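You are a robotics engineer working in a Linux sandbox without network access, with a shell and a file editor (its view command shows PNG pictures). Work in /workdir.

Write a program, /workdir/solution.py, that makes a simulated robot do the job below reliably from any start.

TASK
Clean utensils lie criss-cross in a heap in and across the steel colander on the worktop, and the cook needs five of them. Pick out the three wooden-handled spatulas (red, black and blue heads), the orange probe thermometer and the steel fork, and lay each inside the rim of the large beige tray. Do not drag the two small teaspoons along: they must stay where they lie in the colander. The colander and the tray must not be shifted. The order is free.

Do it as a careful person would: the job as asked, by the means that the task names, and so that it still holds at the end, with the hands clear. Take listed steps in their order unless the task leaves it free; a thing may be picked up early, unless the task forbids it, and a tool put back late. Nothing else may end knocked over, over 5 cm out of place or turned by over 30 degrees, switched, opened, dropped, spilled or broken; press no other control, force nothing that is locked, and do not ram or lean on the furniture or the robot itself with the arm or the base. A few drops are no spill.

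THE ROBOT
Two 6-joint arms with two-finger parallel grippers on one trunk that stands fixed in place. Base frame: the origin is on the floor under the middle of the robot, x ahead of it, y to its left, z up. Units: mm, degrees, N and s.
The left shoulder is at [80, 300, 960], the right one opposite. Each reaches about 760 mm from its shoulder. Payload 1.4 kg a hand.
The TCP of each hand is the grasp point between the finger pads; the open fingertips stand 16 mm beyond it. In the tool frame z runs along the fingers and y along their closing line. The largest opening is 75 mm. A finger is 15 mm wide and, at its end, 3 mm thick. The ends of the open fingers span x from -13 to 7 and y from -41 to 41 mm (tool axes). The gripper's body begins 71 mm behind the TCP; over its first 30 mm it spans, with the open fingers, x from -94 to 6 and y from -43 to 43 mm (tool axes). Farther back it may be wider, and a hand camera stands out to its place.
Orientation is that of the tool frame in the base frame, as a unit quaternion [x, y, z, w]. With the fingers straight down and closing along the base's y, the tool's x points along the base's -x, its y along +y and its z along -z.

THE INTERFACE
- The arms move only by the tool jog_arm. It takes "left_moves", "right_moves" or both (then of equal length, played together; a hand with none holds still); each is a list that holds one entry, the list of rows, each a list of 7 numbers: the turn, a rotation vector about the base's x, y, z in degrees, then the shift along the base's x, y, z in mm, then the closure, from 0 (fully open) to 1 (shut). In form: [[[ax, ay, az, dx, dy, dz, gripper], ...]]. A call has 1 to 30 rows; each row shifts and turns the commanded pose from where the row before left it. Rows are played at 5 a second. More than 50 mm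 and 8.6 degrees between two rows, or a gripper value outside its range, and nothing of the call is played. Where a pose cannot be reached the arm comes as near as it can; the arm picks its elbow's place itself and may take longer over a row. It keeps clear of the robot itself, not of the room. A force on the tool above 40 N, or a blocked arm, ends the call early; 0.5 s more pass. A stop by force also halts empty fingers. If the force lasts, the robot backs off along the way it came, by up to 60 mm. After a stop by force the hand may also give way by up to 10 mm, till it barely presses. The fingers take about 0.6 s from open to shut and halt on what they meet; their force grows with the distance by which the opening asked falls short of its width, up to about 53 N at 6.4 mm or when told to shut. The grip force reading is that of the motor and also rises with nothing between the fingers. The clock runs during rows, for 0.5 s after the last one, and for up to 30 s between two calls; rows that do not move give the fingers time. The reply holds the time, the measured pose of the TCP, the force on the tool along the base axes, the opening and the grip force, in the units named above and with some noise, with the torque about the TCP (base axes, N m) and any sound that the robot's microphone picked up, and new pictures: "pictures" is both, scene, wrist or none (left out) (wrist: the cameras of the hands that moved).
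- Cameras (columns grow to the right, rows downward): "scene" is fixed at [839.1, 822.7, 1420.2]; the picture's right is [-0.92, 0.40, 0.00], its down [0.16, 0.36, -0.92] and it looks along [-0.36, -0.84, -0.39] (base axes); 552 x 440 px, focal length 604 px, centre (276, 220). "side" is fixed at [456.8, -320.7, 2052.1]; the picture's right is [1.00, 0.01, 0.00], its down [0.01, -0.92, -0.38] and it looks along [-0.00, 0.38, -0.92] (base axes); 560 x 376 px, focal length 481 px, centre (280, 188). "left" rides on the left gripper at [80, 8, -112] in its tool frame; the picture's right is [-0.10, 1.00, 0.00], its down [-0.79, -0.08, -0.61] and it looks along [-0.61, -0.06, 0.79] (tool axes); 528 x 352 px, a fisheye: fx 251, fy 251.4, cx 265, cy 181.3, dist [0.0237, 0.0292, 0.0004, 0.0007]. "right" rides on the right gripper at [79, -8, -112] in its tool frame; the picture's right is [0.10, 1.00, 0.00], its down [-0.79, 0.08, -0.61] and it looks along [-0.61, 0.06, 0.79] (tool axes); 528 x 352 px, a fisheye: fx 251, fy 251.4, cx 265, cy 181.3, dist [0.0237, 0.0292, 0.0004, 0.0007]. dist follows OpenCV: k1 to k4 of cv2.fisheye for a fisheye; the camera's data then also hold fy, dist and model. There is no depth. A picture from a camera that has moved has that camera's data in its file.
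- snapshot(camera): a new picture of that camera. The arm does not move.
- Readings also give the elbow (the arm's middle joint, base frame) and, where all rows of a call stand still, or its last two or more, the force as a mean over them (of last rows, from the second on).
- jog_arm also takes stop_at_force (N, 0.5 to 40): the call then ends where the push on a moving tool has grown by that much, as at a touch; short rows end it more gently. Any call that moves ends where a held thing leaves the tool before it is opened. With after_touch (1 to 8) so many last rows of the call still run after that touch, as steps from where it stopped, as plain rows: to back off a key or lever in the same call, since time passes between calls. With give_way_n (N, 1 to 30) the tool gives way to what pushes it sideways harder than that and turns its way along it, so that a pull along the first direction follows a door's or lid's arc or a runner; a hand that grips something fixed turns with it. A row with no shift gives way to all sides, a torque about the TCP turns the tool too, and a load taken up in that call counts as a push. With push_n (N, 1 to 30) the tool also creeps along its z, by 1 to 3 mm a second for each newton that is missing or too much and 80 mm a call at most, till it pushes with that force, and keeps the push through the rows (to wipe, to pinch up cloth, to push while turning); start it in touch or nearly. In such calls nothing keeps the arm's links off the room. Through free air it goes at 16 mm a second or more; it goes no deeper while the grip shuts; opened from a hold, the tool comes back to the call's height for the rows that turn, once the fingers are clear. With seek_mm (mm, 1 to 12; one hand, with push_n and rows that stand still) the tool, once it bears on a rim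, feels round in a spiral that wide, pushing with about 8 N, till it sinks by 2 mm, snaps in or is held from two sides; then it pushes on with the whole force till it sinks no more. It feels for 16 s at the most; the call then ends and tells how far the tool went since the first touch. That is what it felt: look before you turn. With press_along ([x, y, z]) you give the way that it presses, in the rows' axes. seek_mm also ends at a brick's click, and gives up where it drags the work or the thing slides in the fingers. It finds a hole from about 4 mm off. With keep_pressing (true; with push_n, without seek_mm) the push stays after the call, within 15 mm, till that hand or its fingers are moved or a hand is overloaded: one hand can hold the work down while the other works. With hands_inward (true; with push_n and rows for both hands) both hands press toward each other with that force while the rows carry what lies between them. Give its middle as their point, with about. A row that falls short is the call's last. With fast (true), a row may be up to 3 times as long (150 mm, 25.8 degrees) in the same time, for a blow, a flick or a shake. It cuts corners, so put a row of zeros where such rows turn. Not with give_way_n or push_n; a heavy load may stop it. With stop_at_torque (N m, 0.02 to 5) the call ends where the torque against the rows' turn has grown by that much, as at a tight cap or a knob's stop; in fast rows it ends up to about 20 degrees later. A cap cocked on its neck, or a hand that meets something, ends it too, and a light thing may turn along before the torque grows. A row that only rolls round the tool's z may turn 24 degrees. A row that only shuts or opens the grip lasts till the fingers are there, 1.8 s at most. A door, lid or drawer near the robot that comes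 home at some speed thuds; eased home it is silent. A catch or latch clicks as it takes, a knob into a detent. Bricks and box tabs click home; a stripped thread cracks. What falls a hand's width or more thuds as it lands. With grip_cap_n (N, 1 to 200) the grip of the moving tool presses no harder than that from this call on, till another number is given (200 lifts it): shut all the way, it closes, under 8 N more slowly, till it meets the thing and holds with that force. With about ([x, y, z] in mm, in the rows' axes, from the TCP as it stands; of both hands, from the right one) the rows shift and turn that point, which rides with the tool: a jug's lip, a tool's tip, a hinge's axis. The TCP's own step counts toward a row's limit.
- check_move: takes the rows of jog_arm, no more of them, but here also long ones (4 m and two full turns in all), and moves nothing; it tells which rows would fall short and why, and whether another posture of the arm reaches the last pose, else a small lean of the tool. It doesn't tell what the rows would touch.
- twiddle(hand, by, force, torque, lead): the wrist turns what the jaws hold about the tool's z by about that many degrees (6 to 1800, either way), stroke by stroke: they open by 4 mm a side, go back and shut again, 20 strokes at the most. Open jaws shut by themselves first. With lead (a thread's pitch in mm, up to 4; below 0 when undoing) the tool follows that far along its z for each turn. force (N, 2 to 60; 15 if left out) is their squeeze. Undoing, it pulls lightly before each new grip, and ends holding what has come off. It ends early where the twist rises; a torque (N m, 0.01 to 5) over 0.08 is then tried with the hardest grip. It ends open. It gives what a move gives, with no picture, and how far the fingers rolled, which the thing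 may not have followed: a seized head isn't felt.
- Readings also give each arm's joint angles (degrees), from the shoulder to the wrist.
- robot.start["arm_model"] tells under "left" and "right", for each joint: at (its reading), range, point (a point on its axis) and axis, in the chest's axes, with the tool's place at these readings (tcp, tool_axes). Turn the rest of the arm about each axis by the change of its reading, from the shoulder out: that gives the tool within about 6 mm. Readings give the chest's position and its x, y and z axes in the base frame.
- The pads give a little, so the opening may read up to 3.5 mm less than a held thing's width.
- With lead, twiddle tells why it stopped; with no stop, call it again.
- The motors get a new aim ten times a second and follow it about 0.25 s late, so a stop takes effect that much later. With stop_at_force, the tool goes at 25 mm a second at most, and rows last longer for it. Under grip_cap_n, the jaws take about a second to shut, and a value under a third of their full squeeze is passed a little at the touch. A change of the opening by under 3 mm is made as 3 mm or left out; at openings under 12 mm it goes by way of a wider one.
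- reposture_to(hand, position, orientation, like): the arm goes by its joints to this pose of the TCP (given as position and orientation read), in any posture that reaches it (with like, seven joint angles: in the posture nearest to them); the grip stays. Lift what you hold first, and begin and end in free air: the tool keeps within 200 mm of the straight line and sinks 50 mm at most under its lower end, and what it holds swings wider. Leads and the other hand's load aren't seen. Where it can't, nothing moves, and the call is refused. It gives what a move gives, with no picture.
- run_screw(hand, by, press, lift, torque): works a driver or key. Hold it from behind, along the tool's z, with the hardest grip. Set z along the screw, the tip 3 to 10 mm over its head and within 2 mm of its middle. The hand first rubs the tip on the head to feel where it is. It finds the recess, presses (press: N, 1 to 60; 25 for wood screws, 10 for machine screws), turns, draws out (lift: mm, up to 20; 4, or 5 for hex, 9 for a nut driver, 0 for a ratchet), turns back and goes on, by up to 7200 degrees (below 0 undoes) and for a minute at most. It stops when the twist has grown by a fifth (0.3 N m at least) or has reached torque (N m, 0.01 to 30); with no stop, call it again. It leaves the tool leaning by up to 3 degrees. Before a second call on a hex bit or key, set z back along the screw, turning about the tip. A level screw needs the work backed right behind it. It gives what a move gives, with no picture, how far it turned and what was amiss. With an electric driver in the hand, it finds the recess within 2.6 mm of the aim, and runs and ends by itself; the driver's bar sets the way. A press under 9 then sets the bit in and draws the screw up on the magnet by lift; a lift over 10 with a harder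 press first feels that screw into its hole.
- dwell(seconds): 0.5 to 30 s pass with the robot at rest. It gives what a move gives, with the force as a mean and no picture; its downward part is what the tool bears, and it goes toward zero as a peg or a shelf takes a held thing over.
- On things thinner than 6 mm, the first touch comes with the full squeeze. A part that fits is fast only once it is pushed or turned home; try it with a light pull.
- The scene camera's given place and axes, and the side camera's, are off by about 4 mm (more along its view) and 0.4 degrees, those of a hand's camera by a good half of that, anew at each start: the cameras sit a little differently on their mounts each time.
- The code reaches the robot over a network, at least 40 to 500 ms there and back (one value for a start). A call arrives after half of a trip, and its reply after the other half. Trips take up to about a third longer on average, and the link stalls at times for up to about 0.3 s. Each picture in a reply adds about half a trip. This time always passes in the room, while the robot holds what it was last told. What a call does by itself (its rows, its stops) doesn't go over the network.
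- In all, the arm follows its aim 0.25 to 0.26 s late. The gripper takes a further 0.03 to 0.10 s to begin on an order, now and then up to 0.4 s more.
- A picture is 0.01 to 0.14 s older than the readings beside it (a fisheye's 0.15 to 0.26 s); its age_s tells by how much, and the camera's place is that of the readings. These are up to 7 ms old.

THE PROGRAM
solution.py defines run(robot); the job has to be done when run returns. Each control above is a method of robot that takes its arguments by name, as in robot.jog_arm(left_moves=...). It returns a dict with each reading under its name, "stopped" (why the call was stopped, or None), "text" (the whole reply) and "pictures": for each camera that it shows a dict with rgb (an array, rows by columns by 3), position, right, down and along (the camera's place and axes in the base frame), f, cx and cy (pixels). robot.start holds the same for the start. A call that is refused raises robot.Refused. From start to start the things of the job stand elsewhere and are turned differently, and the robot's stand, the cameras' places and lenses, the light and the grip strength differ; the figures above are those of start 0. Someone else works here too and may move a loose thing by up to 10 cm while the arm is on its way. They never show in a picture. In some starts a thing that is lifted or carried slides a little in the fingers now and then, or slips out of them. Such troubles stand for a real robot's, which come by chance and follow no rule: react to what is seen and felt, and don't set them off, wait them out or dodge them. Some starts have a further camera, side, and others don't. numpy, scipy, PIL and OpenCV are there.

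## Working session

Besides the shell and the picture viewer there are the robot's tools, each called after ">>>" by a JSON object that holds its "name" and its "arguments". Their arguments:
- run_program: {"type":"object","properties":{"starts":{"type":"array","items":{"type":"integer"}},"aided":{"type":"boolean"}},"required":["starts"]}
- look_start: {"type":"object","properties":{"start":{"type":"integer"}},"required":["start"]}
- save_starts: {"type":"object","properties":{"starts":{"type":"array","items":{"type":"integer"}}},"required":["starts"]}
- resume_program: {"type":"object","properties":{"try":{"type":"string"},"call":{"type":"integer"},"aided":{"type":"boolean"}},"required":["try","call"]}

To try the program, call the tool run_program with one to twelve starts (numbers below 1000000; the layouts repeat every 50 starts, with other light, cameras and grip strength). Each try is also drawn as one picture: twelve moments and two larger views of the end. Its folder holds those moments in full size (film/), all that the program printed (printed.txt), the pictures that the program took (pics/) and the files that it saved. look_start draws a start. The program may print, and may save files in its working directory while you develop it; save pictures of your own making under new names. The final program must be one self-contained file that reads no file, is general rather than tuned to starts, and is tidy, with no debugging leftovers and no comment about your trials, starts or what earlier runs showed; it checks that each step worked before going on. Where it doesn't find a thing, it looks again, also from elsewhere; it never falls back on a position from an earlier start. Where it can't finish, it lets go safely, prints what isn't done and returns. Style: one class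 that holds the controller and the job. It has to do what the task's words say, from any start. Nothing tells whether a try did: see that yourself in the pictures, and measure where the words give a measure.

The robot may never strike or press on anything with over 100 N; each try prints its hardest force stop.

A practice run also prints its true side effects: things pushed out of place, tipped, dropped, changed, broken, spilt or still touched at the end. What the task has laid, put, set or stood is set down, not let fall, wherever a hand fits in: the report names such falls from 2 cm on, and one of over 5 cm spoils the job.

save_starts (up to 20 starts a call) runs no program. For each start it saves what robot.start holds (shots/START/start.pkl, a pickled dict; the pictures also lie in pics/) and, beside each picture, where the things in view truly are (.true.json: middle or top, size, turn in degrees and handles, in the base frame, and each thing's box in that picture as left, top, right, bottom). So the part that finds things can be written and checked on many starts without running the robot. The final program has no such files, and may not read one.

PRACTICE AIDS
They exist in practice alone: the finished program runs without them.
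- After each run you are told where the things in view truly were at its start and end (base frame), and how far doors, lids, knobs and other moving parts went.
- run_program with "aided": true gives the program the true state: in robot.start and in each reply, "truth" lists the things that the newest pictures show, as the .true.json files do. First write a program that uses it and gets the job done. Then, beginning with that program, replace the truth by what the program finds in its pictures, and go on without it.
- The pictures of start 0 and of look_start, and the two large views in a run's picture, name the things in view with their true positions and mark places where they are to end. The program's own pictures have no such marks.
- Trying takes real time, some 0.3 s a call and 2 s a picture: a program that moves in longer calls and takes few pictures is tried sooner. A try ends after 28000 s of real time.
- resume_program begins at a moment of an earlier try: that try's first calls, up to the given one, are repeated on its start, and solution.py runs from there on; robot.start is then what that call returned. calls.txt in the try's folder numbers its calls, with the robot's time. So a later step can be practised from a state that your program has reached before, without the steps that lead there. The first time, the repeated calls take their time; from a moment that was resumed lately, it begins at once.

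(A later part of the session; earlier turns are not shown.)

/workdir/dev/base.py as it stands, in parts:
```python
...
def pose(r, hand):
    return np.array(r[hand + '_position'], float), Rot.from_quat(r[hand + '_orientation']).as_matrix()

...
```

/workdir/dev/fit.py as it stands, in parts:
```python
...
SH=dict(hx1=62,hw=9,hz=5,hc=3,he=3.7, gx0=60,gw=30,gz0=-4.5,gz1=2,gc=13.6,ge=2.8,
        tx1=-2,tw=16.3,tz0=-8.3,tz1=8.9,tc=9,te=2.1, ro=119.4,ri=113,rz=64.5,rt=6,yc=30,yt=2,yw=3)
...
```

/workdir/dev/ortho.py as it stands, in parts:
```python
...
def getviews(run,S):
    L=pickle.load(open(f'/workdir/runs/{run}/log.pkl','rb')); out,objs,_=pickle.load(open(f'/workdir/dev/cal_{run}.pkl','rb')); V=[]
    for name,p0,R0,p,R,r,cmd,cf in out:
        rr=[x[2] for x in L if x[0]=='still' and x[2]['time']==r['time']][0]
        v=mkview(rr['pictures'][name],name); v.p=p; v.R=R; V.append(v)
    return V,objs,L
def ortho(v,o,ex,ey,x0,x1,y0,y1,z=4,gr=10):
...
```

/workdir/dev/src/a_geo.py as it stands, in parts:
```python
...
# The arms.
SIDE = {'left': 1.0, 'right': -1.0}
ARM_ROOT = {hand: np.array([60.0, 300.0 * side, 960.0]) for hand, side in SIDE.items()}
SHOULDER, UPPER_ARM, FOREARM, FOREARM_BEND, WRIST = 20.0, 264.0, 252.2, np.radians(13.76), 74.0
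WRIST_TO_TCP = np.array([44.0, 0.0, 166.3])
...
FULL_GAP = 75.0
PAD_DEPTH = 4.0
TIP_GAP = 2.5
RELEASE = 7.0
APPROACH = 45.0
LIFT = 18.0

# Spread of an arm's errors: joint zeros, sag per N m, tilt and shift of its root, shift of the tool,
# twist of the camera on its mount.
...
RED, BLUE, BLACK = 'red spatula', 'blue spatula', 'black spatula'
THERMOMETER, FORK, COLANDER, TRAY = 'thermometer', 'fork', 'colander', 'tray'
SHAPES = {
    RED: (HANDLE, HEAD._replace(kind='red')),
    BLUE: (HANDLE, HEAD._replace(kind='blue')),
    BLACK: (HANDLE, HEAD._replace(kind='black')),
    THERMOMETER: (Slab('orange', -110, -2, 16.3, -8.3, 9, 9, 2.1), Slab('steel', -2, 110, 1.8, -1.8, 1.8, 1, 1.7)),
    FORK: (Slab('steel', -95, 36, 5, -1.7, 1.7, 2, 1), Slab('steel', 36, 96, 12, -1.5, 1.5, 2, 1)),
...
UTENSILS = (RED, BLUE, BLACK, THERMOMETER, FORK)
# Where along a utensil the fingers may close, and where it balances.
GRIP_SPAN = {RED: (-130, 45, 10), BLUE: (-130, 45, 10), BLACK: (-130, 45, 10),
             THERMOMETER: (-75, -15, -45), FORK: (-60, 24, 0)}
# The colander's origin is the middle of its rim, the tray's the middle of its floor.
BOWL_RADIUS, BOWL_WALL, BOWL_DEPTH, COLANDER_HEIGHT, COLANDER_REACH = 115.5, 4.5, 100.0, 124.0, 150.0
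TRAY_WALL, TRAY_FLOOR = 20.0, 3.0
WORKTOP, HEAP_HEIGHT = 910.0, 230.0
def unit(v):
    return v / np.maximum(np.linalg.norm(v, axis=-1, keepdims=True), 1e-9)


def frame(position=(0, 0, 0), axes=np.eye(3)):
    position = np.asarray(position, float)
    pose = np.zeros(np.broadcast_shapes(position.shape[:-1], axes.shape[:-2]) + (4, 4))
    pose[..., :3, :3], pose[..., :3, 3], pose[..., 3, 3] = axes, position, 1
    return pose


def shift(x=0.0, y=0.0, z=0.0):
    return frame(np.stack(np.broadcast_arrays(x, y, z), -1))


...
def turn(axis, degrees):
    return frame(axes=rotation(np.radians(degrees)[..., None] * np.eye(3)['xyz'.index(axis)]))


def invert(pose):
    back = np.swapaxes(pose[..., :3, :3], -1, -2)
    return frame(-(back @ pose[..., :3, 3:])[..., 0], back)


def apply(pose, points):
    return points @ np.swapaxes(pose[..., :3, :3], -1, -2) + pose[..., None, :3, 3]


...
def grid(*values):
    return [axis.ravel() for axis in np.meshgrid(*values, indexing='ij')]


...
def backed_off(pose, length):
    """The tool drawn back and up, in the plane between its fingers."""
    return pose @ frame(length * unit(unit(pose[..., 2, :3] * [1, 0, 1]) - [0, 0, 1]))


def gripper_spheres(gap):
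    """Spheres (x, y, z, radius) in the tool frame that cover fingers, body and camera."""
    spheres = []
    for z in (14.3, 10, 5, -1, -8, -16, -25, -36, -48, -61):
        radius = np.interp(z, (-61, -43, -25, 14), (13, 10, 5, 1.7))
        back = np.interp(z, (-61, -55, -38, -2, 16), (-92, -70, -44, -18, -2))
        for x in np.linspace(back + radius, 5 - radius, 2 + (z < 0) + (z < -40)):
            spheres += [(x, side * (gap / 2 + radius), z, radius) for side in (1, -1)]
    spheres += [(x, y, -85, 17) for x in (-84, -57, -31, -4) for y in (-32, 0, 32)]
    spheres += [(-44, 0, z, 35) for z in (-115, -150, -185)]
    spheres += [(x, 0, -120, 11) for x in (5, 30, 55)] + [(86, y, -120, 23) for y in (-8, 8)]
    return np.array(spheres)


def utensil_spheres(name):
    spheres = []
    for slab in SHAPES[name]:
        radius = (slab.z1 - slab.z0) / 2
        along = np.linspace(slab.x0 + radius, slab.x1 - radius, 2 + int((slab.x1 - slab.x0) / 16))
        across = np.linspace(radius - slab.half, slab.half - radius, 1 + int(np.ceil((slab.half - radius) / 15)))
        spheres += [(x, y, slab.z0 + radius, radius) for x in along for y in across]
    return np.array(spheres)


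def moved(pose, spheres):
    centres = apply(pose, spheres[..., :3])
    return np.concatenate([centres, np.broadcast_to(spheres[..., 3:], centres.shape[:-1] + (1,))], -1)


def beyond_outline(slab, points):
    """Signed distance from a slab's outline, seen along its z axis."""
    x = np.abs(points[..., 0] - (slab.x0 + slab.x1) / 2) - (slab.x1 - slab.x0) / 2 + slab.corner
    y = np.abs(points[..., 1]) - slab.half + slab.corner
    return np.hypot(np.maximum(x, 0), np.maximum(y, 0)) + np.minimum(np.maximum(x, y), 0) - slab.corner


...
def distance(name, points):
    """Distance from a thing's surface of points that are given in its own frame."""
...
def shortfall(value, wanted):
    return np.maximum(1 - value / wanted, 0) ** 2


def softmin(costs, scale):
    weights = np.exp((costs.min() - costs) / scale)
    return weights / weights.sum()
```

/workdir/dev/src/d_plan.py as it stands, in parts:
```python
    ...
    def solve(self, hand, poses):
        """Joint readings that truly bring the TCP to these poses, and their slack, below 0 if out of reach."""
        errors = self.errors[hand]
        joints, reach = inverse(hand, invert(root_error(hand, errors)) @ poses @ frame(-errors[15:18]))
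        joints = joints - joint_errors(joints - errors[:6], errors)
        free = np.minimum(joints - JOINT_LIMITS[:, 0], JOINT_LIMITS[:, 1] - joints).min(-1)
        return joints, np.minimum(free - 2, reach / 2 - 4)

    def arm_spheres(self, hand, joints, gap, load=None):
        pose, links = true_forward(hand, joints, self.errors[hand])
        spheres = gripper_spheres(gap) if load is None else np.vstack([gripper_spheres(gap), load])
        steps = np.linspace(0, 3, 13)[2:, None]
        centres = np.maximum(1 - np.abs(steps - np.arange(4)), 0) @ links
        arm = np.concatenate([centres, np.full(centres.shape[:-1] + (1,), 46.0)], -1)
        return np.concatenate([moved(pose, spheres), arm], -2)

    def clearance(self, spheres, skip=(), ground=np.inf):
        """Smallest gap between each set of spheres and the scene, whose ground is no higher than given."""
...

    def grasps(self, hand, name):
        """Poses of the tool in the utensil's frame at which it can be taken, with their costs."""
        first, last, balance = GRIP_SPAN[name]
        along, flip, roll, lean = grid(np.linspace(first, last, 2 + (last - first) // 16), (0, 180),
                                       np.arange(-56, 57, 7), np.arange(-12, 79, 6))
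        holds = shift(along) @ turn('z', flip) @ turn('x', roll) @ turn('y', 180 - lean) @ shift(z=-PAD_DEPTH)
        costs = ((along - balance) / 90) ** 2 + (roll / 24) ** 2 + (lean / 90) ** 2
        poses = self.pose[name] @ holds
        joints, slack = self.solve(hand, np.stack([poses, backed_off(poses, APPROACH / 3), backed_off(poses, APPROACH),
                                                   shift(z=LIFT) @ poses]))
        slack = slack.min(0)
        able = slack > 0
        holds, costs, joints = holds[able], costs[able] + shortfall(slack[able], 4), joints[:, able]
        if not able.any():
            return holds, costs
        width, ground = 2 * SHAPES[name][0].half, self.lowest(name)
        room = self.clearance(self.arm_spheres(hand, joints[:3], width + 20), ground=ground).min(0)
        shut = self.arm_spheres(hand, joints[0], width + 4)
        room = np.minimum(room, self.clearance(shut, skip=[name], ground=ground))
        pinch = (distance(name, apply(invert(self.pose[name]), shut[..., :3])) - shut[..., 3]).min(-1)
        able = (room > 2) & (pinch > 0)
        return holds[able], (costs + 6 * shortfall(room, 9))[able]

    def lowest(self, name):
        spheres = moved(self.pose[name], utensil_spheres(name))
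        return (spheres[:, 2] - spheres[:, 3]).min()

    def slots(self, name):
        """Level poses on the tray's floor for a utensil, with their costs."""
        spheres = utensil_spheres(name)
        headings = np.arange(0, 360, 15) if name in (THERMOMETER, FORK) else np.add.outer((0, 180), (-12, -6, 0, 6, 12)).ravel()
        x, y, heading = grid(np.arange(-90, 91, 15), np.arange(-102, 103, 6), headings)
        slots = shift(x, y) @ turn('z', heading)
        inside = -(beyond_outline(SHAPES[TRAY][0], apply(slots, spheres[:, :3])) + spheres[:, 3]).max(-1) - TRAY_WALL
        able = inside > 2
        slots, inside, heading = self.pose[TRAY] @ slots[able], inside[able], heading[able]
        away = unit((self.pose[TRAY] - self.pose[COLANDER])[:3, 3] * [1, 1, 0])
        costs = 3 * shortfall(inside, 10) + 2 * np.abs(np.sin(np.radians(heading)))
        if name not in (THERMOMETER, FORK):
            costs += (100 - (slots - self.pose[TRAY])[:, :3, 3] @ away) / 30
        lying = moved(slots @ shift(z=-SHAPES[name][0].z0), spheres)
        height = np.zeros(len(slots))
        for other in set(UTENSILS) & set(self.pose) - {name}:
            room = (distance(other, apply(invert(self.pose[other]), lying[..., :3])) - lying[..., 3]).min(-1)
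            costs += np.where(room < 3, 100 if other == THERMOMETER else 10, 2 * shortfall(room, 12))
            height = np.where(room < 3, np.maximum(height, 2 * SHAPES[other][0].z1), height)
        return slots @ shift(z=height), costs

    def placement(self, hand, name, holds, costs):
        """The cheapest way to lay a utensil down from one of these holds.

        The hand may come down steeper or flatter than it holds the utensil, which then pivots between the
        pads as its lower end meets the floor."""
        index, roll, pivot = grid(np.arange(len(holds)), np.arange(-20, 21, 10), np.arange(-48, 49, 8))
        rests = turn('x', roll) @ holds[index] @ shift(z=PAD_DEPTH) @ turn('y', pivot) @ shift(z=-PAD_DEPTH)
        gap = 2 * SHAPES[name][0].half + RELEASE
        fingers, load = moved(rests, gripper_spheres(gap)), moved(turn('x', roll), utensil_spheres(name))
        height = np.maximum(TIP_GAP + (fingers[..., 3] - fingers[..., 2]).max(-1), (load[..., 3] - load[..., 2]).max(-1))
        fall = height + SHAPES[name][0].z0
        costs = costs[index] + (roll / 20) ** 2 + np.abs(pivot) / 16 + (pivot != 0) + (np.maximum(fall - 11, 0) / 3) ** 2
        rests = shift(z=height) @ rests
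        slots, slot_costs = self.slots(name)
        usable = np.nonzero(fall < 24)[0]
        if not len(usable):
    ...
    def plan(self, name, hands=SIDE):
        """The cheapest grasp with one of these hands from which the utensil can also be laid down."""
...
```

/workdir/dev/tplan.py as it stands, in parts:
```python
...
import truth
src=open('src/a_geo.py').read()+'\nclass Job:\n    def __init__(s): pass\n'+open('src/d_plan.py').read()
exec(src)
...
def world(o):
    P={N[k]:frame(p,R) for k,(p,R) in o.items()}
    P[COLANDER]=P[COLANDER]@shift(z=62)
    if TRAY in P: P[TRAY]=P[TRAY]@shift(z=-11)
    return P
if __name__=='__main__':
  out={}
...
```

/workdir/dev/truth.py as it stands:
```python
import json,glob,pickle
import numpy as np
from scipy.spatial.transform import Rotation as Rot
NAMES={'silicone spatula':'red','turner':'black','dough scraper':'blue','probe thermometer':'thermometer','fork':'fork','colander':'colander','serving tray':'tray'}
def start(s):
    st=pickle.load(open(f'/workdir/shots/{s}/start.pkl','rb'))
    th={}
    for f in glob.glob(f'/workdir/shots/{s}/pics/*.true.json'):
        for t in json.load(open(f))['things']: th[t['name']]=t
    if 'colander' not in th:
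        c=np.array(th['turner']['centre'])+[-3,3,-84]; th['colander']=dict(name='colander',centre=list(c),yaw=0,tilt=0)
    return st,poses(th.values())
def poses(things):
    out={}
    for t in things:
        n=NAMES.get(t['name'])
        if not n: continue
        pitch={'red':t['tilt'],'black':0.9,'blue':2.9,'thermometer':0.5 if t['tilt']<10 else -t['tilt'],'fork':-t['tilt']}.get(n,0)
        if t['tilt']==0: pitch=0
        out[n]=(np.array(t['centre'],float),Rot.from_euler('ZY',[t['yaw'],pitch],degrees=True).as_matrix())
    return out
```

```bash
cd /workdir/dev
python - <<'E'
p='src/a_geo.py'; s=open(p).read()
a=s.index("def gripper_spheres(gap):"); b=s.index("def utensil_spheres")
s=s[:a]+'''def gripper_spheres(gap):
    """Spheres (x, y, z, radius) in the tool frame that line fingers, body and camera."""
    spheres = []
    for z in (14.4, 10, 5, -1, -8, -16, -24, -33, -42, -52, -62):
        radius = np.interp(z, (-61, -43, -25, 14), (11.5, 9, 4, 1.6))
        back = np.interp(z, (-61, -55, -38, -2, 16), (-92, -70, -44, -18, -2))
        for x in np.linspace(back + radius, 5 - radius, 2 + (z < 0) + (z < -50)):
            spheres += [(x, side * (gap / 2 + radius), z, radius) for side in (1, -1)]
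    spheres += [(1, y, z, 6) for y in np.linspace(-38, 38, 9) for z in (-76, -84)]
    spheres += [(x, y, -82, 14) for x in (-83, -61, -39, -17) for y in (-33, 33)]
    spheres += [(-44, 0, z, 35) for z in (-110, -150, -185)]
    spheres += [(x, 0, -120, 10) for x in (5, 22, 39, 56)] + [(86, y, -120, 22) for y in (-8, 8)]
    return np.array(spheres)


'''+s[b:]
s=s.replace("115.5, 4.5, 100.0","116.0, 3.5, 100.0")
open(p,'w').write(s)
E
cat > tfork.py <<'E'
from tplan import *
rng=np.random.default_rng(0); G=gripper_spheres(24)
for s in map(int,sys.argv[1:]):
    j=Job(); j.errors={h:np.zeros(24) for h in SIDE}; j.pose=world(truth.start(s)[1])
    for n in UTENSILS[:4]: j.pose.pop(n)
    print('start',s,j.pose[COLANDER][:2,3],j.pose[TRAY][:2,3]); hand='left' if s!=19 else 'right'
    for (u0,u1,w) in((-40,28,10),(44,88,24)):
     for rm,cm in((20,0),(40,0),(20,10),(20,20),(40,20),(20,35)):
      lo=np.array([u0,-rm,-cm,10]);hi=np.array([u1,rm,cm,88]); X=rng.uniform(lo,hi,(6000,4))
      for it in range(3):
        holds=shift(X[:,0])@turn('z',180.)@turn('x',X[:,1])@turn('y',180-X[:,3])@shift(z=-8.)
        holds=shift(X[:,0])@turn('z',X[:,2])@shift(-X[:,0])@holds
        poses=j.pose[FORK]@holds
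        q,sl=j.solve(hand,np.stack([poses,shift(z=LIFT)@poses])); a=sl.min(0)>-1.5
        if not a.any(): break
        X=X[a]; S=j.arm_spheres(hand,q[0,a],w+14); room=j.clearance(S,skip=[FORK]); k=np.argsort(-room)[:20]; best=X[k[0]]; r=room[k[0]]; Sb=S[k[0]]
        X=np.clip(X[rng.choice(k,1500)]+rng.normal(0,2.5,(1500,4)),lo,hi)
      else:
        g=j.clearance(Sb[:,None],skip=[FORK]); print('   w',w,'rm',rm,'cm',cm,best,'room %.1f'%r,G[np.argsort(g)[:2].clip(0,len(G)-1),:3].round().tolist())
E
python tfork.py 36 4 19 0
```

```text
start 36 [691. 210.] [ 505. -138.]
   w 10 rm 20 cm 0 [28.  -0.3  0.  81. ] room 2.2 [[-6.0, -24.0, -62.0], [1.0, 28.0, -76.0]]
   w 10 rm 40 cm 0 [27.7  0.1  0.  80.8] room 2.4 [[-6.0, -24.0, -62.0], [1.0, -19.0, -76.0]]
   w 10 rm 20 cm 10 [28.  -4.8 10.  76.9] room 5.9 [[-6.0, 24.0, -62.0], [1.0, -38.0, -76.0]]
   w 10 rm 20 cm 20 [28.  -8.3 20.  73.2] room 8.7 [[-6.0, 24.0, -62.0], [1.0, -38.0, -76.0]]
   w 10 rm 40 cm 20 [27.9 -8.3 20.  73.2] room 8.6 [[-6.0, 24.0, -62.0], [1.0, -38.0, -76.0]]
   w 10 rm 20 cm 35 [ 26.7 -11.4  30.9  70.8] room 10.0 [[1.0, -38.0, -76.0], [-6.0, 24.0, -62.0]]
   w 24 rm 20 cm 0 [48.5 -0.6  0.  79.4] room -0.2 [[-4.0, -21.0, -42.0], [-5.0, 22.0, -52.0]]
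   w 24 rm 40 cm 0 [47.7  0.1  0.  79.3] room -0.1 [[-5.0, -22.0, -52.0], [-4.0, -21.0, -42.0]]
   w 24 rm 20 cm 10 [44.  -2.3 10.  75.3] room 3.8 [[-5.0, -22.0, -52.0], [-5.0, 22.0, -52.0]]
   w 24 rm 20 cm 20 [44.  -2.6 19.7 71.8] room 7.0 [[-6.0, -24.0, -62.0], [-5.0, -22.0, -52.0]]
   w 24 rm 40 cm 20 [44.  -1.8 20.  71.4] room 6.9 [[-6.0, -24.0, -62.0], [-5.0, -22.0, -52.0]]
   w 24 rm 20 cm 35 [44.3 -4.2 35.  68.3] room 8.9 [[-4.0, 21.0, -42.0], [1.0, -38.0, -76.0]]
start 4 [658. 110.] [ 505. -238.]
   w 10 rm 20 cm 0 [28.   1.1  0.  74.5] room 9.1 [[1.0, -38.0, -76.0], [-6.0, -24.0, -62.0]]
   w 10 rm 40 cm 0 [28.   1.   0.  74.7] room 8.9 [[1.0, -38.0, -76.0], [-6.0, -24.0, -62.0]]
   w 10 rm 20 cm 10 [28.  -4.3 10.  72.7] room 10.9 [[1.0, -38.0, -76.0], [-6.0, 24.0, -62.0]]
   w 10 rm 20 cm 20 [28.  -7.5 20.  70.4] room 12.0 [[1.0, -38.0, -76.0], [-6.0, 24.0, -62.0]]
   w 10 rm 40 cm 20 [26.3 -7.6 19.3 70.9] room 11.6 [[1.0, -38.0, -76.0], [-6.0, 24.0, -62.0]]
   w 10 rm 20 cm 35 [28.  -7.3 18.7 70.7] room 12.0 [[1.0, -38.0, -76.0], [-6.0, 24.0, -62.0]]
   w 24 rm 20 cm 0 [44.  -0.7  0.  73.6] room 5.7 [[-5.0, 22.0, -52.0], [-5.0, -22.0, -52.0]]
   w 24 rm 40 cm 0 [45.4 -0.4  0.  73.4] room 5.7 [[-5.0, -22.0, -52.0], [-5.0, 22.0, -52.0]]
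   w 24 rm 20 cm 10 [44.  -2.8 10.  70.8] room 8.1 [[-5.0, 22.0, -52.0], [-4.0, 21.0, -42.0]]
   w 24 rm 20 cm 20 [44.  -2.1 20.  69. ] room 9.6 [[-5.0, -22.0, -52.0], [-4.0, 21.0, -42.0]]
   w 24 rm 40 cm 20 [44.  -1.7 18.  69.2] room 9.3 [[-5.0, -22.0, -52.0], [-4.0, 21.0, -42.0]]
   w 24 rm 20 cm 35 [44.  -2.  23.4 68.4] room 9.6 [[-6.0, -24.0, -62.0], [-5.0, -22.0, -52.0]]
start 19 [ 645. -140.] [ 455. -488.]
   w 10 rm 40 cm 0 [ 1.2 38.2  0.  50. ] room 5.2 [[1.0, -38.0, -84.0], [-83.0, -33.0, -82.0]]
   w 10 rm 20 cm 10 [ 5.3 19.5 10.  69.8] room -0.6 [[1.0, -38.0, -84.0], [56.0, 0.0, -120.0]]
   w 10 rm 20 cm 20 [20.  -7.2 20.  74.9] room 5.6 [[1.0, -38.0, -76.0], [39.0, 0.0, -120.0]]
   w 10 rm 40 cm 20 [ 2.9 34.7  8.7 49.5] room 5.8 [[-83.0, -33.0, -82.0], [1.0, -38.0, -84.0]]
   w 10 rm 20 cm 35 [28.  -8.7 33.8 66.1] room 13.7 [[1.0, -38.0, -76.0], [56.0, 0.0, -120.0]]
   w 24 rm 40 cm 0 [44.  40.   0.  36.1] room 1.4 [[-6.0, -24.0, -62.0], [-5.0, -22.0, -52.0]]
   w 24 rm 20 cm 10 [52.4  5.1 10.  79.8] room -4.2 [[-4.0, -21.0, -42.0], [-5.0, -22.0, -52.0]]
   w 24 rm 20 cm 20 [45.8  2.6 20.  70.4] room 5.0 [[-5.0, -22.0, -52.0], [-6.0, -24.0, -62.0]]
   w 24 rm 40 cm 20 [44.  26.8 20.  51.4] room 4.7 [[-6.0, -24.0, -62.0], [1.0, -38.0, -76.0]]
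   w 24 rm 20 cm 35 [44.5 -1.8 33.8 63.5] room 13.6 [[1.0, -38.0, -76.0], [-6.0, -24.0, -62.0]]
start 0 [643. 260.] [455. -88.]
   w 10 rm 20 cm 0 [28.   1.7  0.  70.6] room 13.0 [[1.0, -38.0, -76.0], [-6.0, -24.0, -62.0]]
   w 10 rm 40 cm 0 [28.   0.1  0.  71.3] room 13.3 [[1.0, -38.0, -76.0], [-6.0, -24.0, -62.0]]
   w 10 rm 20 cm 10 [28.  -4.3 10.  67.3] room 17.6 [[-6.0, 24.0, -62.0], [1.0, -38.0, -76.0]]
   w 10 rm 20 cm 20 [28.  -5.6 14.8 65.1] room 19.6 [[-6.0, 24.0, -62.0], [1.0, -38.0, -76.0]]
   w 10 rm 40 cm 20 [28.  -6.4 18.9 64.2] room 20.0 [[86.0, -8.0, -120.0], [1.0, -38.0, -76.0]]
   w 10 rm 20 cm 35 [28.  -7.  20.2 63.3] room 19.5 [[86.0, -8.0, -120.0], [86.0, 8.0, -120.0]]
   w 24 rm 20 cm 0 [44.  -0.6  0.  70.6] room 8.7 [[-5.0, -22.0, -52.0], [-5.0, 22.0, -52.0]]
   w 24 rm 40 cm 0 [44.8 -0.4  0.  70.7] room 8.4 [[-5.0, -22.0, -52.0], [-5.0, 22.0, -52.0]]
   w 24 rm 20 cm 10 [44.  -0.8 10.  65.1] room 13.3 [[-5.0, -22.0, -52.0], [-4.0, 21.0, -42.0]]
   w 24 rm 20 cm 20 [44.  -0.6 20.  61. ] room 17.0 [[-5.0, -22.0, -52.0], [-4.0, 21.0, -42.0]]
   w 24 rm 40 cm 20 [44.  -0.9 20.  61.2] room 16.8 [[-5.0, -22.0, -52.0], [-4.0, 21.0, -42.0]]
   w 24 rm 20 cm 35 [44.1 -1.5 31.9 58.8] room 18.4 [[-4.0, 21.0, -42.0], [-6.0, -24.0, -62.0]]
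```

```bash
cd /workdir/dev
python - <<'E'
p='src/a_geo.py'; s=open(p).read()
a=s.index("# Where along a utensil the fingers"); b=s.index("# The colander's origin")
s=s[:a]+'''# Stretches of a utensil on which the fingers may close: their width, by how much the hand may be
# rolled round the utensil or skewed against it, and what it costs to use them.
Grip = namedtuple('Grip', 'first last width roll skew cost')
SPATULA_GRIPS = (Grip(-132, 45, 18, 56, 0, 0), Grip(80, 125, 60, 15, 0, 2))
GRIPS = {RED: SPATULA_GRIPS, BLUE: SPATULA_GRIPS, BLACK: SPATULA_GRIPS,
         THERMOMETER: (Grip(-78, -15, 33, 28, 0, 0), Grip(20, 90, 3.6, 60, 0, 4)),
         FORK: (Grip(-70, 28, 10, 30, 24, 0), Grip(28, 60, 24, 20, 24, 1))}
BALANCE = {RED: 10, BLUE: 10, BLACK: 10, THERMOMETER: -45, FORK: 0}
'''+s[b:]
s=s.replace("PAD_DEPTH = 4.0","PAD_DEPTH = 6.0").replace("LIFT = 18.0\n","LIFT = 18.0\nHANDOVER_COST = 6.0\n")
s=s.replace("TRAY_WALL, TRAY_FLOOR = 20.0, 3.0","TRAY_WALL, TRAY_FLOOR, TRAY_LANES = 20.0, 3.0, np.array([-79.0, 0.0, 79.0])")
s=s.replace("SIDE = {'left': 1.0, 'right': -1.0}\n","SIDE = {'left': 1.0, 'right': -1.0}\nOTHER = {'left': 'right', 'right': 'left'}\n")
s+='''

def sphere_gap(these, those):
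    """Smallest gap between each set of spheres and its counterpart."""
    a, b = these[..., :3], those[..., :3]
    squares = (a * a).sum(-1)[..., None] + (b * b).sum(-1)[..., None, :] - 2 * a @ np.swapaxes(b, -1, -2)
    return (np.sqrt(np.maximum(squares, 0)) - these[..., 3:] - those[..., None, :, 3]).min((-1, -2))


def hold_pose(along, roll, skew, lean, depth, flip):
    """Pose of the tool in the frame of the utensil that it holds."""
    return shift(along) @ turn('z', flip + skew) @ turn('x', roll) @ turn('y', 180 - lean) @ shift(z=-depth)
'''
open(p,'w').write(s)

p='src/d_plan.py'; s=open(p).read()
a=s.index("    def grasps(self")
s=s[:a]+'''    def lowest(self, name):
        spheres = moved(self.pose[name], utensil_spheres(name))
        return (spheres[:, 2] - spheres[:, 3]).min()

    def grasps(self, hand, name, grip):
        """Ways to take a utensil where it lies: the tool's pose in its frame before and after closing, and the cost."""
        low = np.array([grip.first, -grip.roll, -grip.skew, -15, 3])
        high = np.array([grip.last, grip.roll, grip.skew, 90, 9])
        tries = np.c_[self.rng.uniform(low, high, (12000, 5)), self.rng.choice((0, 180), 12000)]
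        ground, found = self.lowest(name), np.zeros((0, 7))
        for spread in (0.06, 0.03, 0.015, 0):
            poses = self.pose[name] @ hold_pose(*tries.T)
            stages = [poses, backed_off(poses, APPROACH / 3), backed_off(poses, APPROACH), shift(z=LIFT) @ poses]
            joints, slack = self.solve(hand, np.stack(stages))
            able = np.nonzero(slack.min(0) > 0)[0][:500]
            if len(able):
                along, roll, skew, lean, depth, flip = tries[able].T
                room = self.clearance(self.arm_spheres(hand, joints[:3, able], opening(grip.width)), ground=ground).min(0)
                shut = moved(hold_pose(along, roll, 0, lean, depth, flip), gripper_spheres(grip.width + 3))
                room = np.minimum(room, 20 * (distance(name, shut[..., :3]) - shut[..., 3]).min(-1))
                costs = (grip.cost + ((along - BALANCE[name]) / 100) ** 2 + 2 * (roll / grip.roll) ** 2 + (skew / 12) ** 2
                         + (lean / 90) ** 2 + ((depth - 5) / 5) ** 2 + shortfall(slack[:, able].min(0), 3))
                found = np.vstack([found, np.c_[tries[able], costs + 10 * shortfall(room, 10) + 100 * (room < 2)]])
            if not len(found):
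                break
            tries = found[self.rng.choice(np.argsort(found[:, 6])[:30], 900), :6]
            tries[:, :5] = np.clip(self.rng.normal(tries[:, :5], spread * (high - low)), low, high)
        found = found[found[:, 6] < 100]
        found = found[np.argsort(found[:, 6] + 5 * self.rng.random(len(found)))[:300]]
        along, roll, skew, lean, depth, flip, costs = found.T
        return hold_pose(along, roll, skew, lean, depth, flip), hold_pose(along, roll, 0, lean, depth, flip), costs

    def slots(self, name):
        """Level poses on the tray's floor for a utensil, with their costs. Spatulas keep to three lanes."""
        spheres, long = utensil_spheres(name), name not in (THERMOMETER, FORK)
        headings = np.add.outer((0, 180), np.arange(-12, 13, 3)) if long else np.arange(0, 360, 10)
        x, y, heading = grid(np.arange(-90, 91, 15), np.arange(-100, 101, 4), headings)
        slots = shift(x, y) @ turn('z', heading)
        inside = -(beyond_outline(SHAPES[TRAY][0], apply(slots, spheres[:, :3])) + spheres[:, 3]).max(-1) - TRAY_WALL
        able = inside > 2
        slots, inside, y, askew = self.pose[TRAY] @ slots[able], inside[able], y[able], np.abs(np.sin(np.radians(heading[able])))
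        costs = 4 * shortfall(inside, 10) + 2 * askew
        if long:
            away = unit((self.pose[TRAY] - self.pose[COLANDER])[:3, 3] * [1, 1, 0])
            costs += (80 - (slots - self.pose[TRAY])[:, :3, 3] @ away) / 50
            costs += np.minimum((np.abs(y[:, None] - TRAY_LANES).min(-1) / 5) ** 2 + (askew / 0.05) ** 2, 10)
        lying = moved(slots @ shift(z=-SHAPES[name][0].z0), spheres)
        height = np.zeros(len(slots))
        for other in UTENSILS:
            if other in self.pose and other != name:
                room = (distance(other, apply(invert(self.pose[other]), lying[..., :3])) - lying[..., 3]).min(-1)
                costs += np.where(room < 3, 100 if other == THERMOMETER else 20, 3 * shortfall(room, 12))
                height = np.where(room < 3, np.maximum(height, 2 * SHAPES[other][0].z1), height)
        return slots @ shift(z=height), costs

    def placement(self, hand, name, width, holds, costs):
        """The cheapest way to lay a utensil down from one of these holds.

        The hand may come down steeper or flatter than it holds the utensil, which then pivots between the
        pads as its lower end meets the floor."""
        index, roll, pivot = grid(np.arange(len(holds)), np.arange(-24, 25, 8), np.arange(-48, 49, 8))
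        rests = turn('x', roll) @ holds[index] @ shift(z=PAD_DEPTH) @ turn('y', pivot) @ shift(z=-PAD_DEPTH)
        fingers, load = gripper_spheres(width + RELEASE), utensil_spheres(name)
        height = np.maximum(TIP_GAP + depth_below(rests, fingers), depth_below(turn('x', roll), load))
        fall = height + SHAPES[name][0].z0
        costs = costs[index] + (roll / 20) ** 2 + np.abs(pivot) / 16 + (pivot != 0) + (np.maximum(fall - 11, 0) / 2.5) ** 2
        rests = shift(z=height) @ rests
        slots, slot_costs = self.slots(name)
        if not len(costs):
            return None
        rest = self.rng.choice(len(costs), 100000, p=softmin(costs, 2.5))
        slot = self.rng.choice(len(slots), len(rest), p=softmin(slot_costs, 3.0))
        rest, slot = np.divmod(np.unique(rest * len(slots) + slot), len(slots))
        poses = slots[slot] @ rests[rest]
        joints, slack = self.solve(hand, np.stack([poses, shift(z=APPROACH) @ poses]))
        slack = slack.min(0)
        totals = costs[rest] + slot_costs[slot] + shortfall(slack, 3)
        order = np.argsort(np.where(slack > 0, totals, np.inf))[:min((slack > 0).sum(), 8000)]
        best = None
        for batch in (order[k:k + 400] for k in range(0, len(order), 400)):
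            if best and totals[batch[0]] >= best.cost:
                break
            spheres = self.arm_spheres(hand, joints[:, batch], width + RELEASE)
            spheres[..., 2] += 6 * (spheres[..., 3] < 3.5)
            room = self.clearance(spheres, skip=[name]).min(0)
            final = np.where(room > 3, totals[batch] + 10 * shortfall(room, 8), np.inf)
            if final.min() < (best.cost if best else np.inf):
                k = batch[final.argmin()]
                best = SimpleNamespace(cost=final.min(), index=index[rest[k]], pose=poses[k], pivot=pivot[rest[k]],
                                       slot=slots[slot[k]], dbg=(roll[rest[k]], fall[rest[k]], costs[rest[k]], slot_costs[slot[k]], slack[k], room[final.argmin()]))
        return best

    def plan_pick(self, name):
        """The cheapest grasp, counting what it takes to lay the utensil down from it or to hand it over."""
        plans = []
        for hand in SIDE:
            for grip in GRIPS[name]:
                entries, holds, costs = self.grasps(hand, name, grip)
                if len(costs) and costs.min() < min([plan.cost for plan in plans], default=np.inf):
                    cost, k = costs.min() + HANDOVER_COST + 2, costs.argmin()
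                    direct = self.placement(hand, name, grip.width, holds, costs)
                    if direct and direct.cost < cost:
                        cost, k = direct.cost, direct.index
                    plans.append(SimpleNamespace(hand=hand, cost=cost, entry=entries[k], hold=holds[k], width=grip.width, dbg=costs[k]))
        return min(plans, key=lambda plan: plan.cost, default=None)

    def plan_handover(self, giver, name, held, width):
        """Where the hands can meet, and how the other one takes the utensil so that it can lay it down."""
        taker, grip, count = OTHER[giver], GRIPS[name][0], 60000
        along, lean, flip = grid(np.linspace(grip.first, grip.last, 9), (24, 33, 42), (0, 180))
        holds = hold_pose(along, 0 * along, 0, lean, PAD_DEPTH - 1, flip)
        apart = sphere_gap(moved(holds, gripper_spheres(opening(grip.width))), moved(held, gripper_spheres(width + 16)))
        shut = moved(holds, gripper_spheres(grip.width + 3))
        usable = np.nonzero((apart > 20) & ((distance(name, shut[..., :3]) - shut[..., 3]).min(-1) > 0))[0]
        if not len(usable):
            return None
        index = self.rng.choice(usable, count)
        middle = self.pose[TRAY][:3, 3] + [-30, 30, 170]
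        offset, tilt = self.rng.normal(0, (90, 130, 45), (count, 3)), self.rng.normal(0, 20, (2, count))
        meetings = frame(middle + offset) @ turn('z', self.rng.uniform(0, 360, count)) @ turn('y', tilt[0]) @ turn('x', tilt[1])
        giving, spare = self.solve(giver, meetings @ held)
        taking, slack = self.solve(taker, np.stack([meetings @ holds[index], backed_off(meetings @ holds[index], APPROACH)]))
        slack = np.minimum(spare, slack.min(0))
        costs = (((along[index] - BALANCE[name]) / 100) ** 2 + 2 * shortfall(apart[index], 60) + 3 * shortfall(slack, 10)
                 + ((offset / (150, 200, 150)) ** 2).sum(-1) + ((tilt / 40) ** 2).sum(0))
        k = np.argsort(np.where(slack > 3, costs, np.inf))[:min((slack > 3).sum(), 500)]
        if not len(k):
            return None
        one = self.arm_spheres(giver, giving[k], width + 16, moved(invert(held), utensil_spheres(name)))
        two = self.arm_spheres(taker, taking[1, k], opening(grip.width))
        room = np.minimum(self.clearance(one, skip=[name]), self.clearance(two, skip=[name]))
        k = k[(room > 30) & (sphere_gap(one, two) > 10)]
        k = k[np.unique(index[k], return_index=True)[1]]
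        place = self.placement(taker, name, grip.width, holds[index[k]], costs[k])
        if place is None:
            return None
        k = k[place.index]
        return SimpleNamespace(hand=taker, cost=place.cost + HANDOVER_COST - 2, entry=holds[index[k]], hold=holds[index[k]],
                               width=grip.width, meeting=giving[k], dbg=(meetings[k, :3, 3], apart[index[k]], slack[k]))
'''
open(p,'w').write(s)
p='src/a_geo.py'; s=open(p).read()
s+='''

def opening(width):
    return min(width + 20, FULL_GAP)


def depth_below(pose, spheres):
    """How far spheres reach below z = 0 at this pose."""
    return (spheres[:, 3] - pose[..., 2, :3] @ spheres[:, :3].T).max(-1) - pose[..., 2, 3]
'''
open(p,'w').write(s)
p='tplan.py'; s=open(p).read()
s=s[:s.index("if __name__")]+'''def hd(h):
    z=h[:3,2]; return 'u%.0f lean%.0f roll%.0f skew%.0f'%(h[0,3]+PAD_DEPTH*z[0],np.degrees(np.arcsin(z[0])),np.degrees(np.arcsin(h[2,1])),np.degrees(np.arcsin(h[0,1])))
if __name__=='__main__':
  for s in map(int,sys.argv[1:]):
    j=Job(); j.rng=np.random.default_rng(0); j.errors={h:np.zeros(24) for h in SIDE}; j.pose=world(truth.start(s)[1]); t=time.time()
    print('start',s,j.pose[COLANDER][:2,3],j.pose[TRAY][:2,3])
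    for n in (RED,BLACK,BLUE,THERMOMETER,FORK):
        p=j.plan_pick(n)
        if not p: print('  ',n,'NONE'); j.pose.pop(n); continue
        txt='%s w%d c%.1f %s'%(p.hand[0],p.width,p.dbg,hd(p.entry))
        for k in range(3):
            d=j.placement(p.hand,n,p.width,p.hold[None],np.zeros(1))
            if d and d.cost<HANDOVER_COST+2: break
            h=j.plan_handover(p.hand,n,p.hold,p.width)
            if d and not(h and h.cost<d.cost): break
            if not h: break
            p=h; txt+=' => %s c%.1f %s %s'%(p.hand[0],p.cost,hd(p.hold),p.dbg[0].round())
        if not d: print('  ',n,txt,'NOPLACE'); j.pose.pop(n); continue
        sl=invert(j.pose[TRAY])@d.slot
        print('  ',n[:5],txt,'| c%.1f piv%d rho%d fall%.0f'%(d.cost,d.pivot,d.dbg[0],d.dbg[1]),sl[:3,3].round(),'%.0f'%np.degrees(np.arctan2(sl[1,0],sl[0,0])))
        j.pose[n]=d.slot@shift(z=-SHAPES[n][0].z0)
  print('t',time.time()-t)
'''
open('tplan.py','w').write(s)
E
python tplan.py 0 14 36 23 40 19 4 8 12
```

```text
start 0 [643. 260.] [455. -88.]
   red s l w18 c2.4 u-51 lean44 roll-47 skew0 | c1.5 piv0 rho16 fall13 [  0. -80.   0.] 0
   black l w18 c2.1 u36 lean-37 roll38 skew-0 | c4.0 piv0 rho16 fall12 [ 0. 80.  0.] 180
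   blue  l w18 c1.6 u32 lean27 roll-42 skew0 | c2.4 piv0 rho16 fall12 [0. 0. 0.] 0
   therm l w33 c0.5 u-58 lean56 roll-5 skew0 | c2.1 piv8 rho0 fall7 [-15. -40.   0.] 0
   fork l w24 c2.2 u28 lean-69 roll2 skew6 | c2.8 piv24 rho0 fall11 [45. 44.  0.] 180
start 14 [617. 160.] [ 655. -188.]
   red s r w18 c1.7 u-79 lean82 roll-3 skew0 | c3.8 piv40 rho0 fall8 [  0. -80.   0.] 0
   black l w18 c1.4 u39 lean-23 roll42 skew-0 => r c7.4 u-87 lean42 roll0 skew0 [ 539. -158. 1103.] | c1.6 piv0 rho0 fall8 [0. 0. 0.] 0
   blue  r w18 c1.8 u-81 lean87 roll-3 skew0 | c7.0 piv40 rho0 fall8 [ 0. 76.  0.] 0
   therm r w33 c0.6 u-60 lean66 roll1 skew0 | c3.1 piv24 rho0 fall5 [-30. -40.   0.] 0
   fork l w24 c1.7 u29 lean-68 roll0 skew1 => r c6.4 u-69 lean42 roll0 skew0 [ 469. -150. 1095.] | c0.1 piv0 rho0 fall12 [-45.  36.   0.] 0
start 36 [691. 210.] [ 505. -138.]
   red s l w18 c2.5 u-56 lean47 roll-53 skew0 | c2.8 piv0 rho24 fall13 [  0. -80.   0.] 0
   black l w60 c4.0 u95 lean-71 roll-1 skew-0 | c4.1 piv24 rho0 fall8 [0. 0. 0.] 180
   blue  l w18 c2.7 u36 lean30 roll-54 skew0 | c4.7 piv0 rho16 fall13 [ 0. 76.  0.] 0
   therm l w33 c1.0 u-39 lean73 roll-4 skew0 | c22.5 piv24 rho0 fall6 [-30.  68.  10.] 0
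   fork l w24 c6.7 u32 lean-72 roll-3 skew12 => r c5.0 u-20 lean42 roll0 skew0 [ 441.  -16. 1070.] | c0.2 piv0 rho0 fall12 [-45. -48.   0.] 0
start 23 [409. 210.] [ 455. -138.]
   red s l w18 c1.1 u-48 lean33 roll-25 skew0 | c2.4 piv0 rho8 fall13 [0. 0. 0.] 0
   black r w18 c2.3 u41 lean34 roll-47 skew0 | c1.6 piv0 rho16 fall13 [  0. -80.   0.] 0
   blue  r w18 c1.3 u-78 lean45 roll-16 skew0 | c3.5 piv0 rho0 fall12 [ 0. 76.  0.] 0
   therm r w33 c0.3 u-65 lean47 roll1 skew0 | c0.6 piv0 rho0 fall5 [  0. -40.   0.] 0
   fork l w10 c0.4 u7 lean-43 roll1 skew-1 | c0.0 piv0 rho0 fall10 [-45.  40.   0.] 180
start 40 [528. 110.] [ 605. -238.]
   red s r w18 c1.3 u-73 lean55 roll12 skew0 | c1.8 piv8 rho0 fall11 [  0. -80.   0.] 0
   black r w18 c2.5 u41 lean-23 roll50 skew-0 | c2.6 piv0 rho16 fall12 [0. 0. 0.] 180
   blue  r w18 c1.9 u-49 lean40 roll-40 skew0 | c4.2 piv0 rho16 fall12 [ 0. 76.  0.] 0
   thermometer l w3 c4.8 u28 lean-4 roll-20 skew0 NOPLACE
   fork l w10 c0.4 u11 lean-54 roll2 skew2 => r c6.6 u-57 lean42 roll0 skew0 [ 443. -170. 1089.] | c0.4 piv0 rho0 fall12 [-45. -48.   0.] 0
start 19 [ 645. -140.] [ 455. -488.]
   red s r w18 c1.0 u-51 lean69 roll-4 skew0 | c3.0 piv24 rho0 fall9 [  0. -80.   0.] 0
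   black r w18 c2.1 u37 lean-27 roll41 skew-0 | c2.0 piv0 rho8 fall12 [0. 0. 0.] 180
   blue  r w18 c1.6 u34 lean39 roll-43 skew0 | c4.4 piv0 rho16 fall13 [ 0. 76.  0.] 0
   therm r w33 c0.3 u-57 lean49 roll-1 skew0 | c20.0 piv0 rho0 fall5 [-15.   0.  10.] 0
   fork r w10 c8.8 u14 lean-50 roll14 skew23 | c2.9 piv16 rho8 fall12 [-45. -52.   0.] 180
start 4 [658. 110.] [ 505. -238.]
   red s r w18 c1.7 u-79 lean83 roll-1 skew0 | c3.9 piv40 rho0 fall8 [  0. -80.   0.] 0
   black l w60 c3.8 u94 lean-56 roll1 skew-0 | c5.6 piv8 rho8 fall12 [ 0. 76.  0.] 180
   blue  r w18 c2.7 u-114 lean90 roll-2 skew0 | c5.6 piv48 rho0 fall8 [0. 0. 0.] 0
   therm r w33 c0.6 u-63 lean67 roll0 skew0 | c3.1 piv24 rho0 fall5 [ 15. -40.   0.] 0
   fork l w24 c3.4 u33 lean-73 roll-2 skew7 => r c5.4 u-20 lean42 roll0 skew0 [ 433. -129. 1039.] | c0.7 piv0 rho0 fall12 [-45.  28.   0.] 0
start 8 [602. 110.] [ 605. -238.]
   red s r w18 c1.4 u-75 lean74 roll2 skew0 | c3.3 piv32 rho0 fall8 [  0. -80.   0.] 0
   black l w18 c1.3 u38 lean-29 roll37 skew-0 => r c7.3 u-87 lean42 roll0 skew0 [ 506. -179. 1098.] | c1.6 piv0 rho0 fall8 [0. 0. 0.] 0
   blue  r w18 c1.9 u-77 lean71 roll-16 skew0 | c6.0 piv24 rho0 fall12 [ 0. 76.  0.] 0
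   therm r w33 c0.5 u-70 lean55 roll-1 skew0 | c2.1 piv8 rho0 fall5 [ 15. -40.   0.] 0
   fork l w24 c1.7 u34 lean-66 roll0 skew0 => r c6.1 u-69 lean42 roll0 skew0 [ 421. -243. 1030.] | c0.1 piv0 rho0 fall12 [-45.  40.   0.] 0
start 12 [518. 160.] [ 505. -188.]
   red s r w18 c1.2 u-56 lean71 roll7 skew0 | c2.8 piv24 rho0 fall9 [  0. -80.   0.] 0
   black r w18 c2.9 u42 lean29 roll-56 skew0 | c3.8 piv0 rho24 fall13 [0. 0. 0.] 0
   blue  r w18 c1.2 u-70 lean61 roll-10 skew0 | c5.5 piv16 rho0 fall10 [ 0. 76.  0.] 0
   therm l w33 c0.4 u-42 lean48 roll-6 skew0 | c1.7 piv0 rho-8 fall9 [-30.  36.   0.] 0
   fork l w10 c0.9 u11 lean-52 roll-6 skew6 | c4.5 piv8 rho24 fall14 [-45. -32.   0.] 180
t 8.671481609344482
```

```bash
cd /workdir/dev
cat > t1.py <<'E'
from ortho import *
V,objs,L=getviews('005_start205',SH); V2,o2,L2=getviews('005_start12',SH); ims=[]
for VV,o in((V,objs),(V2,o2)):
    p,R=o['thermometer']; 
    VV=sorted(VV,key=lambda v:-unit(v.p-p+R[:,0]*50)[2])
    for v in VV[:12:2]: ims.append(ortho(v,p+R[:,2]*9,R[:,0],R[:,1],-120,120,-25,25,z=3,gr=20))
cv2.imwrite('v.png',grid(ims,2))
E
python t1.py
```

```text
(no output)
```

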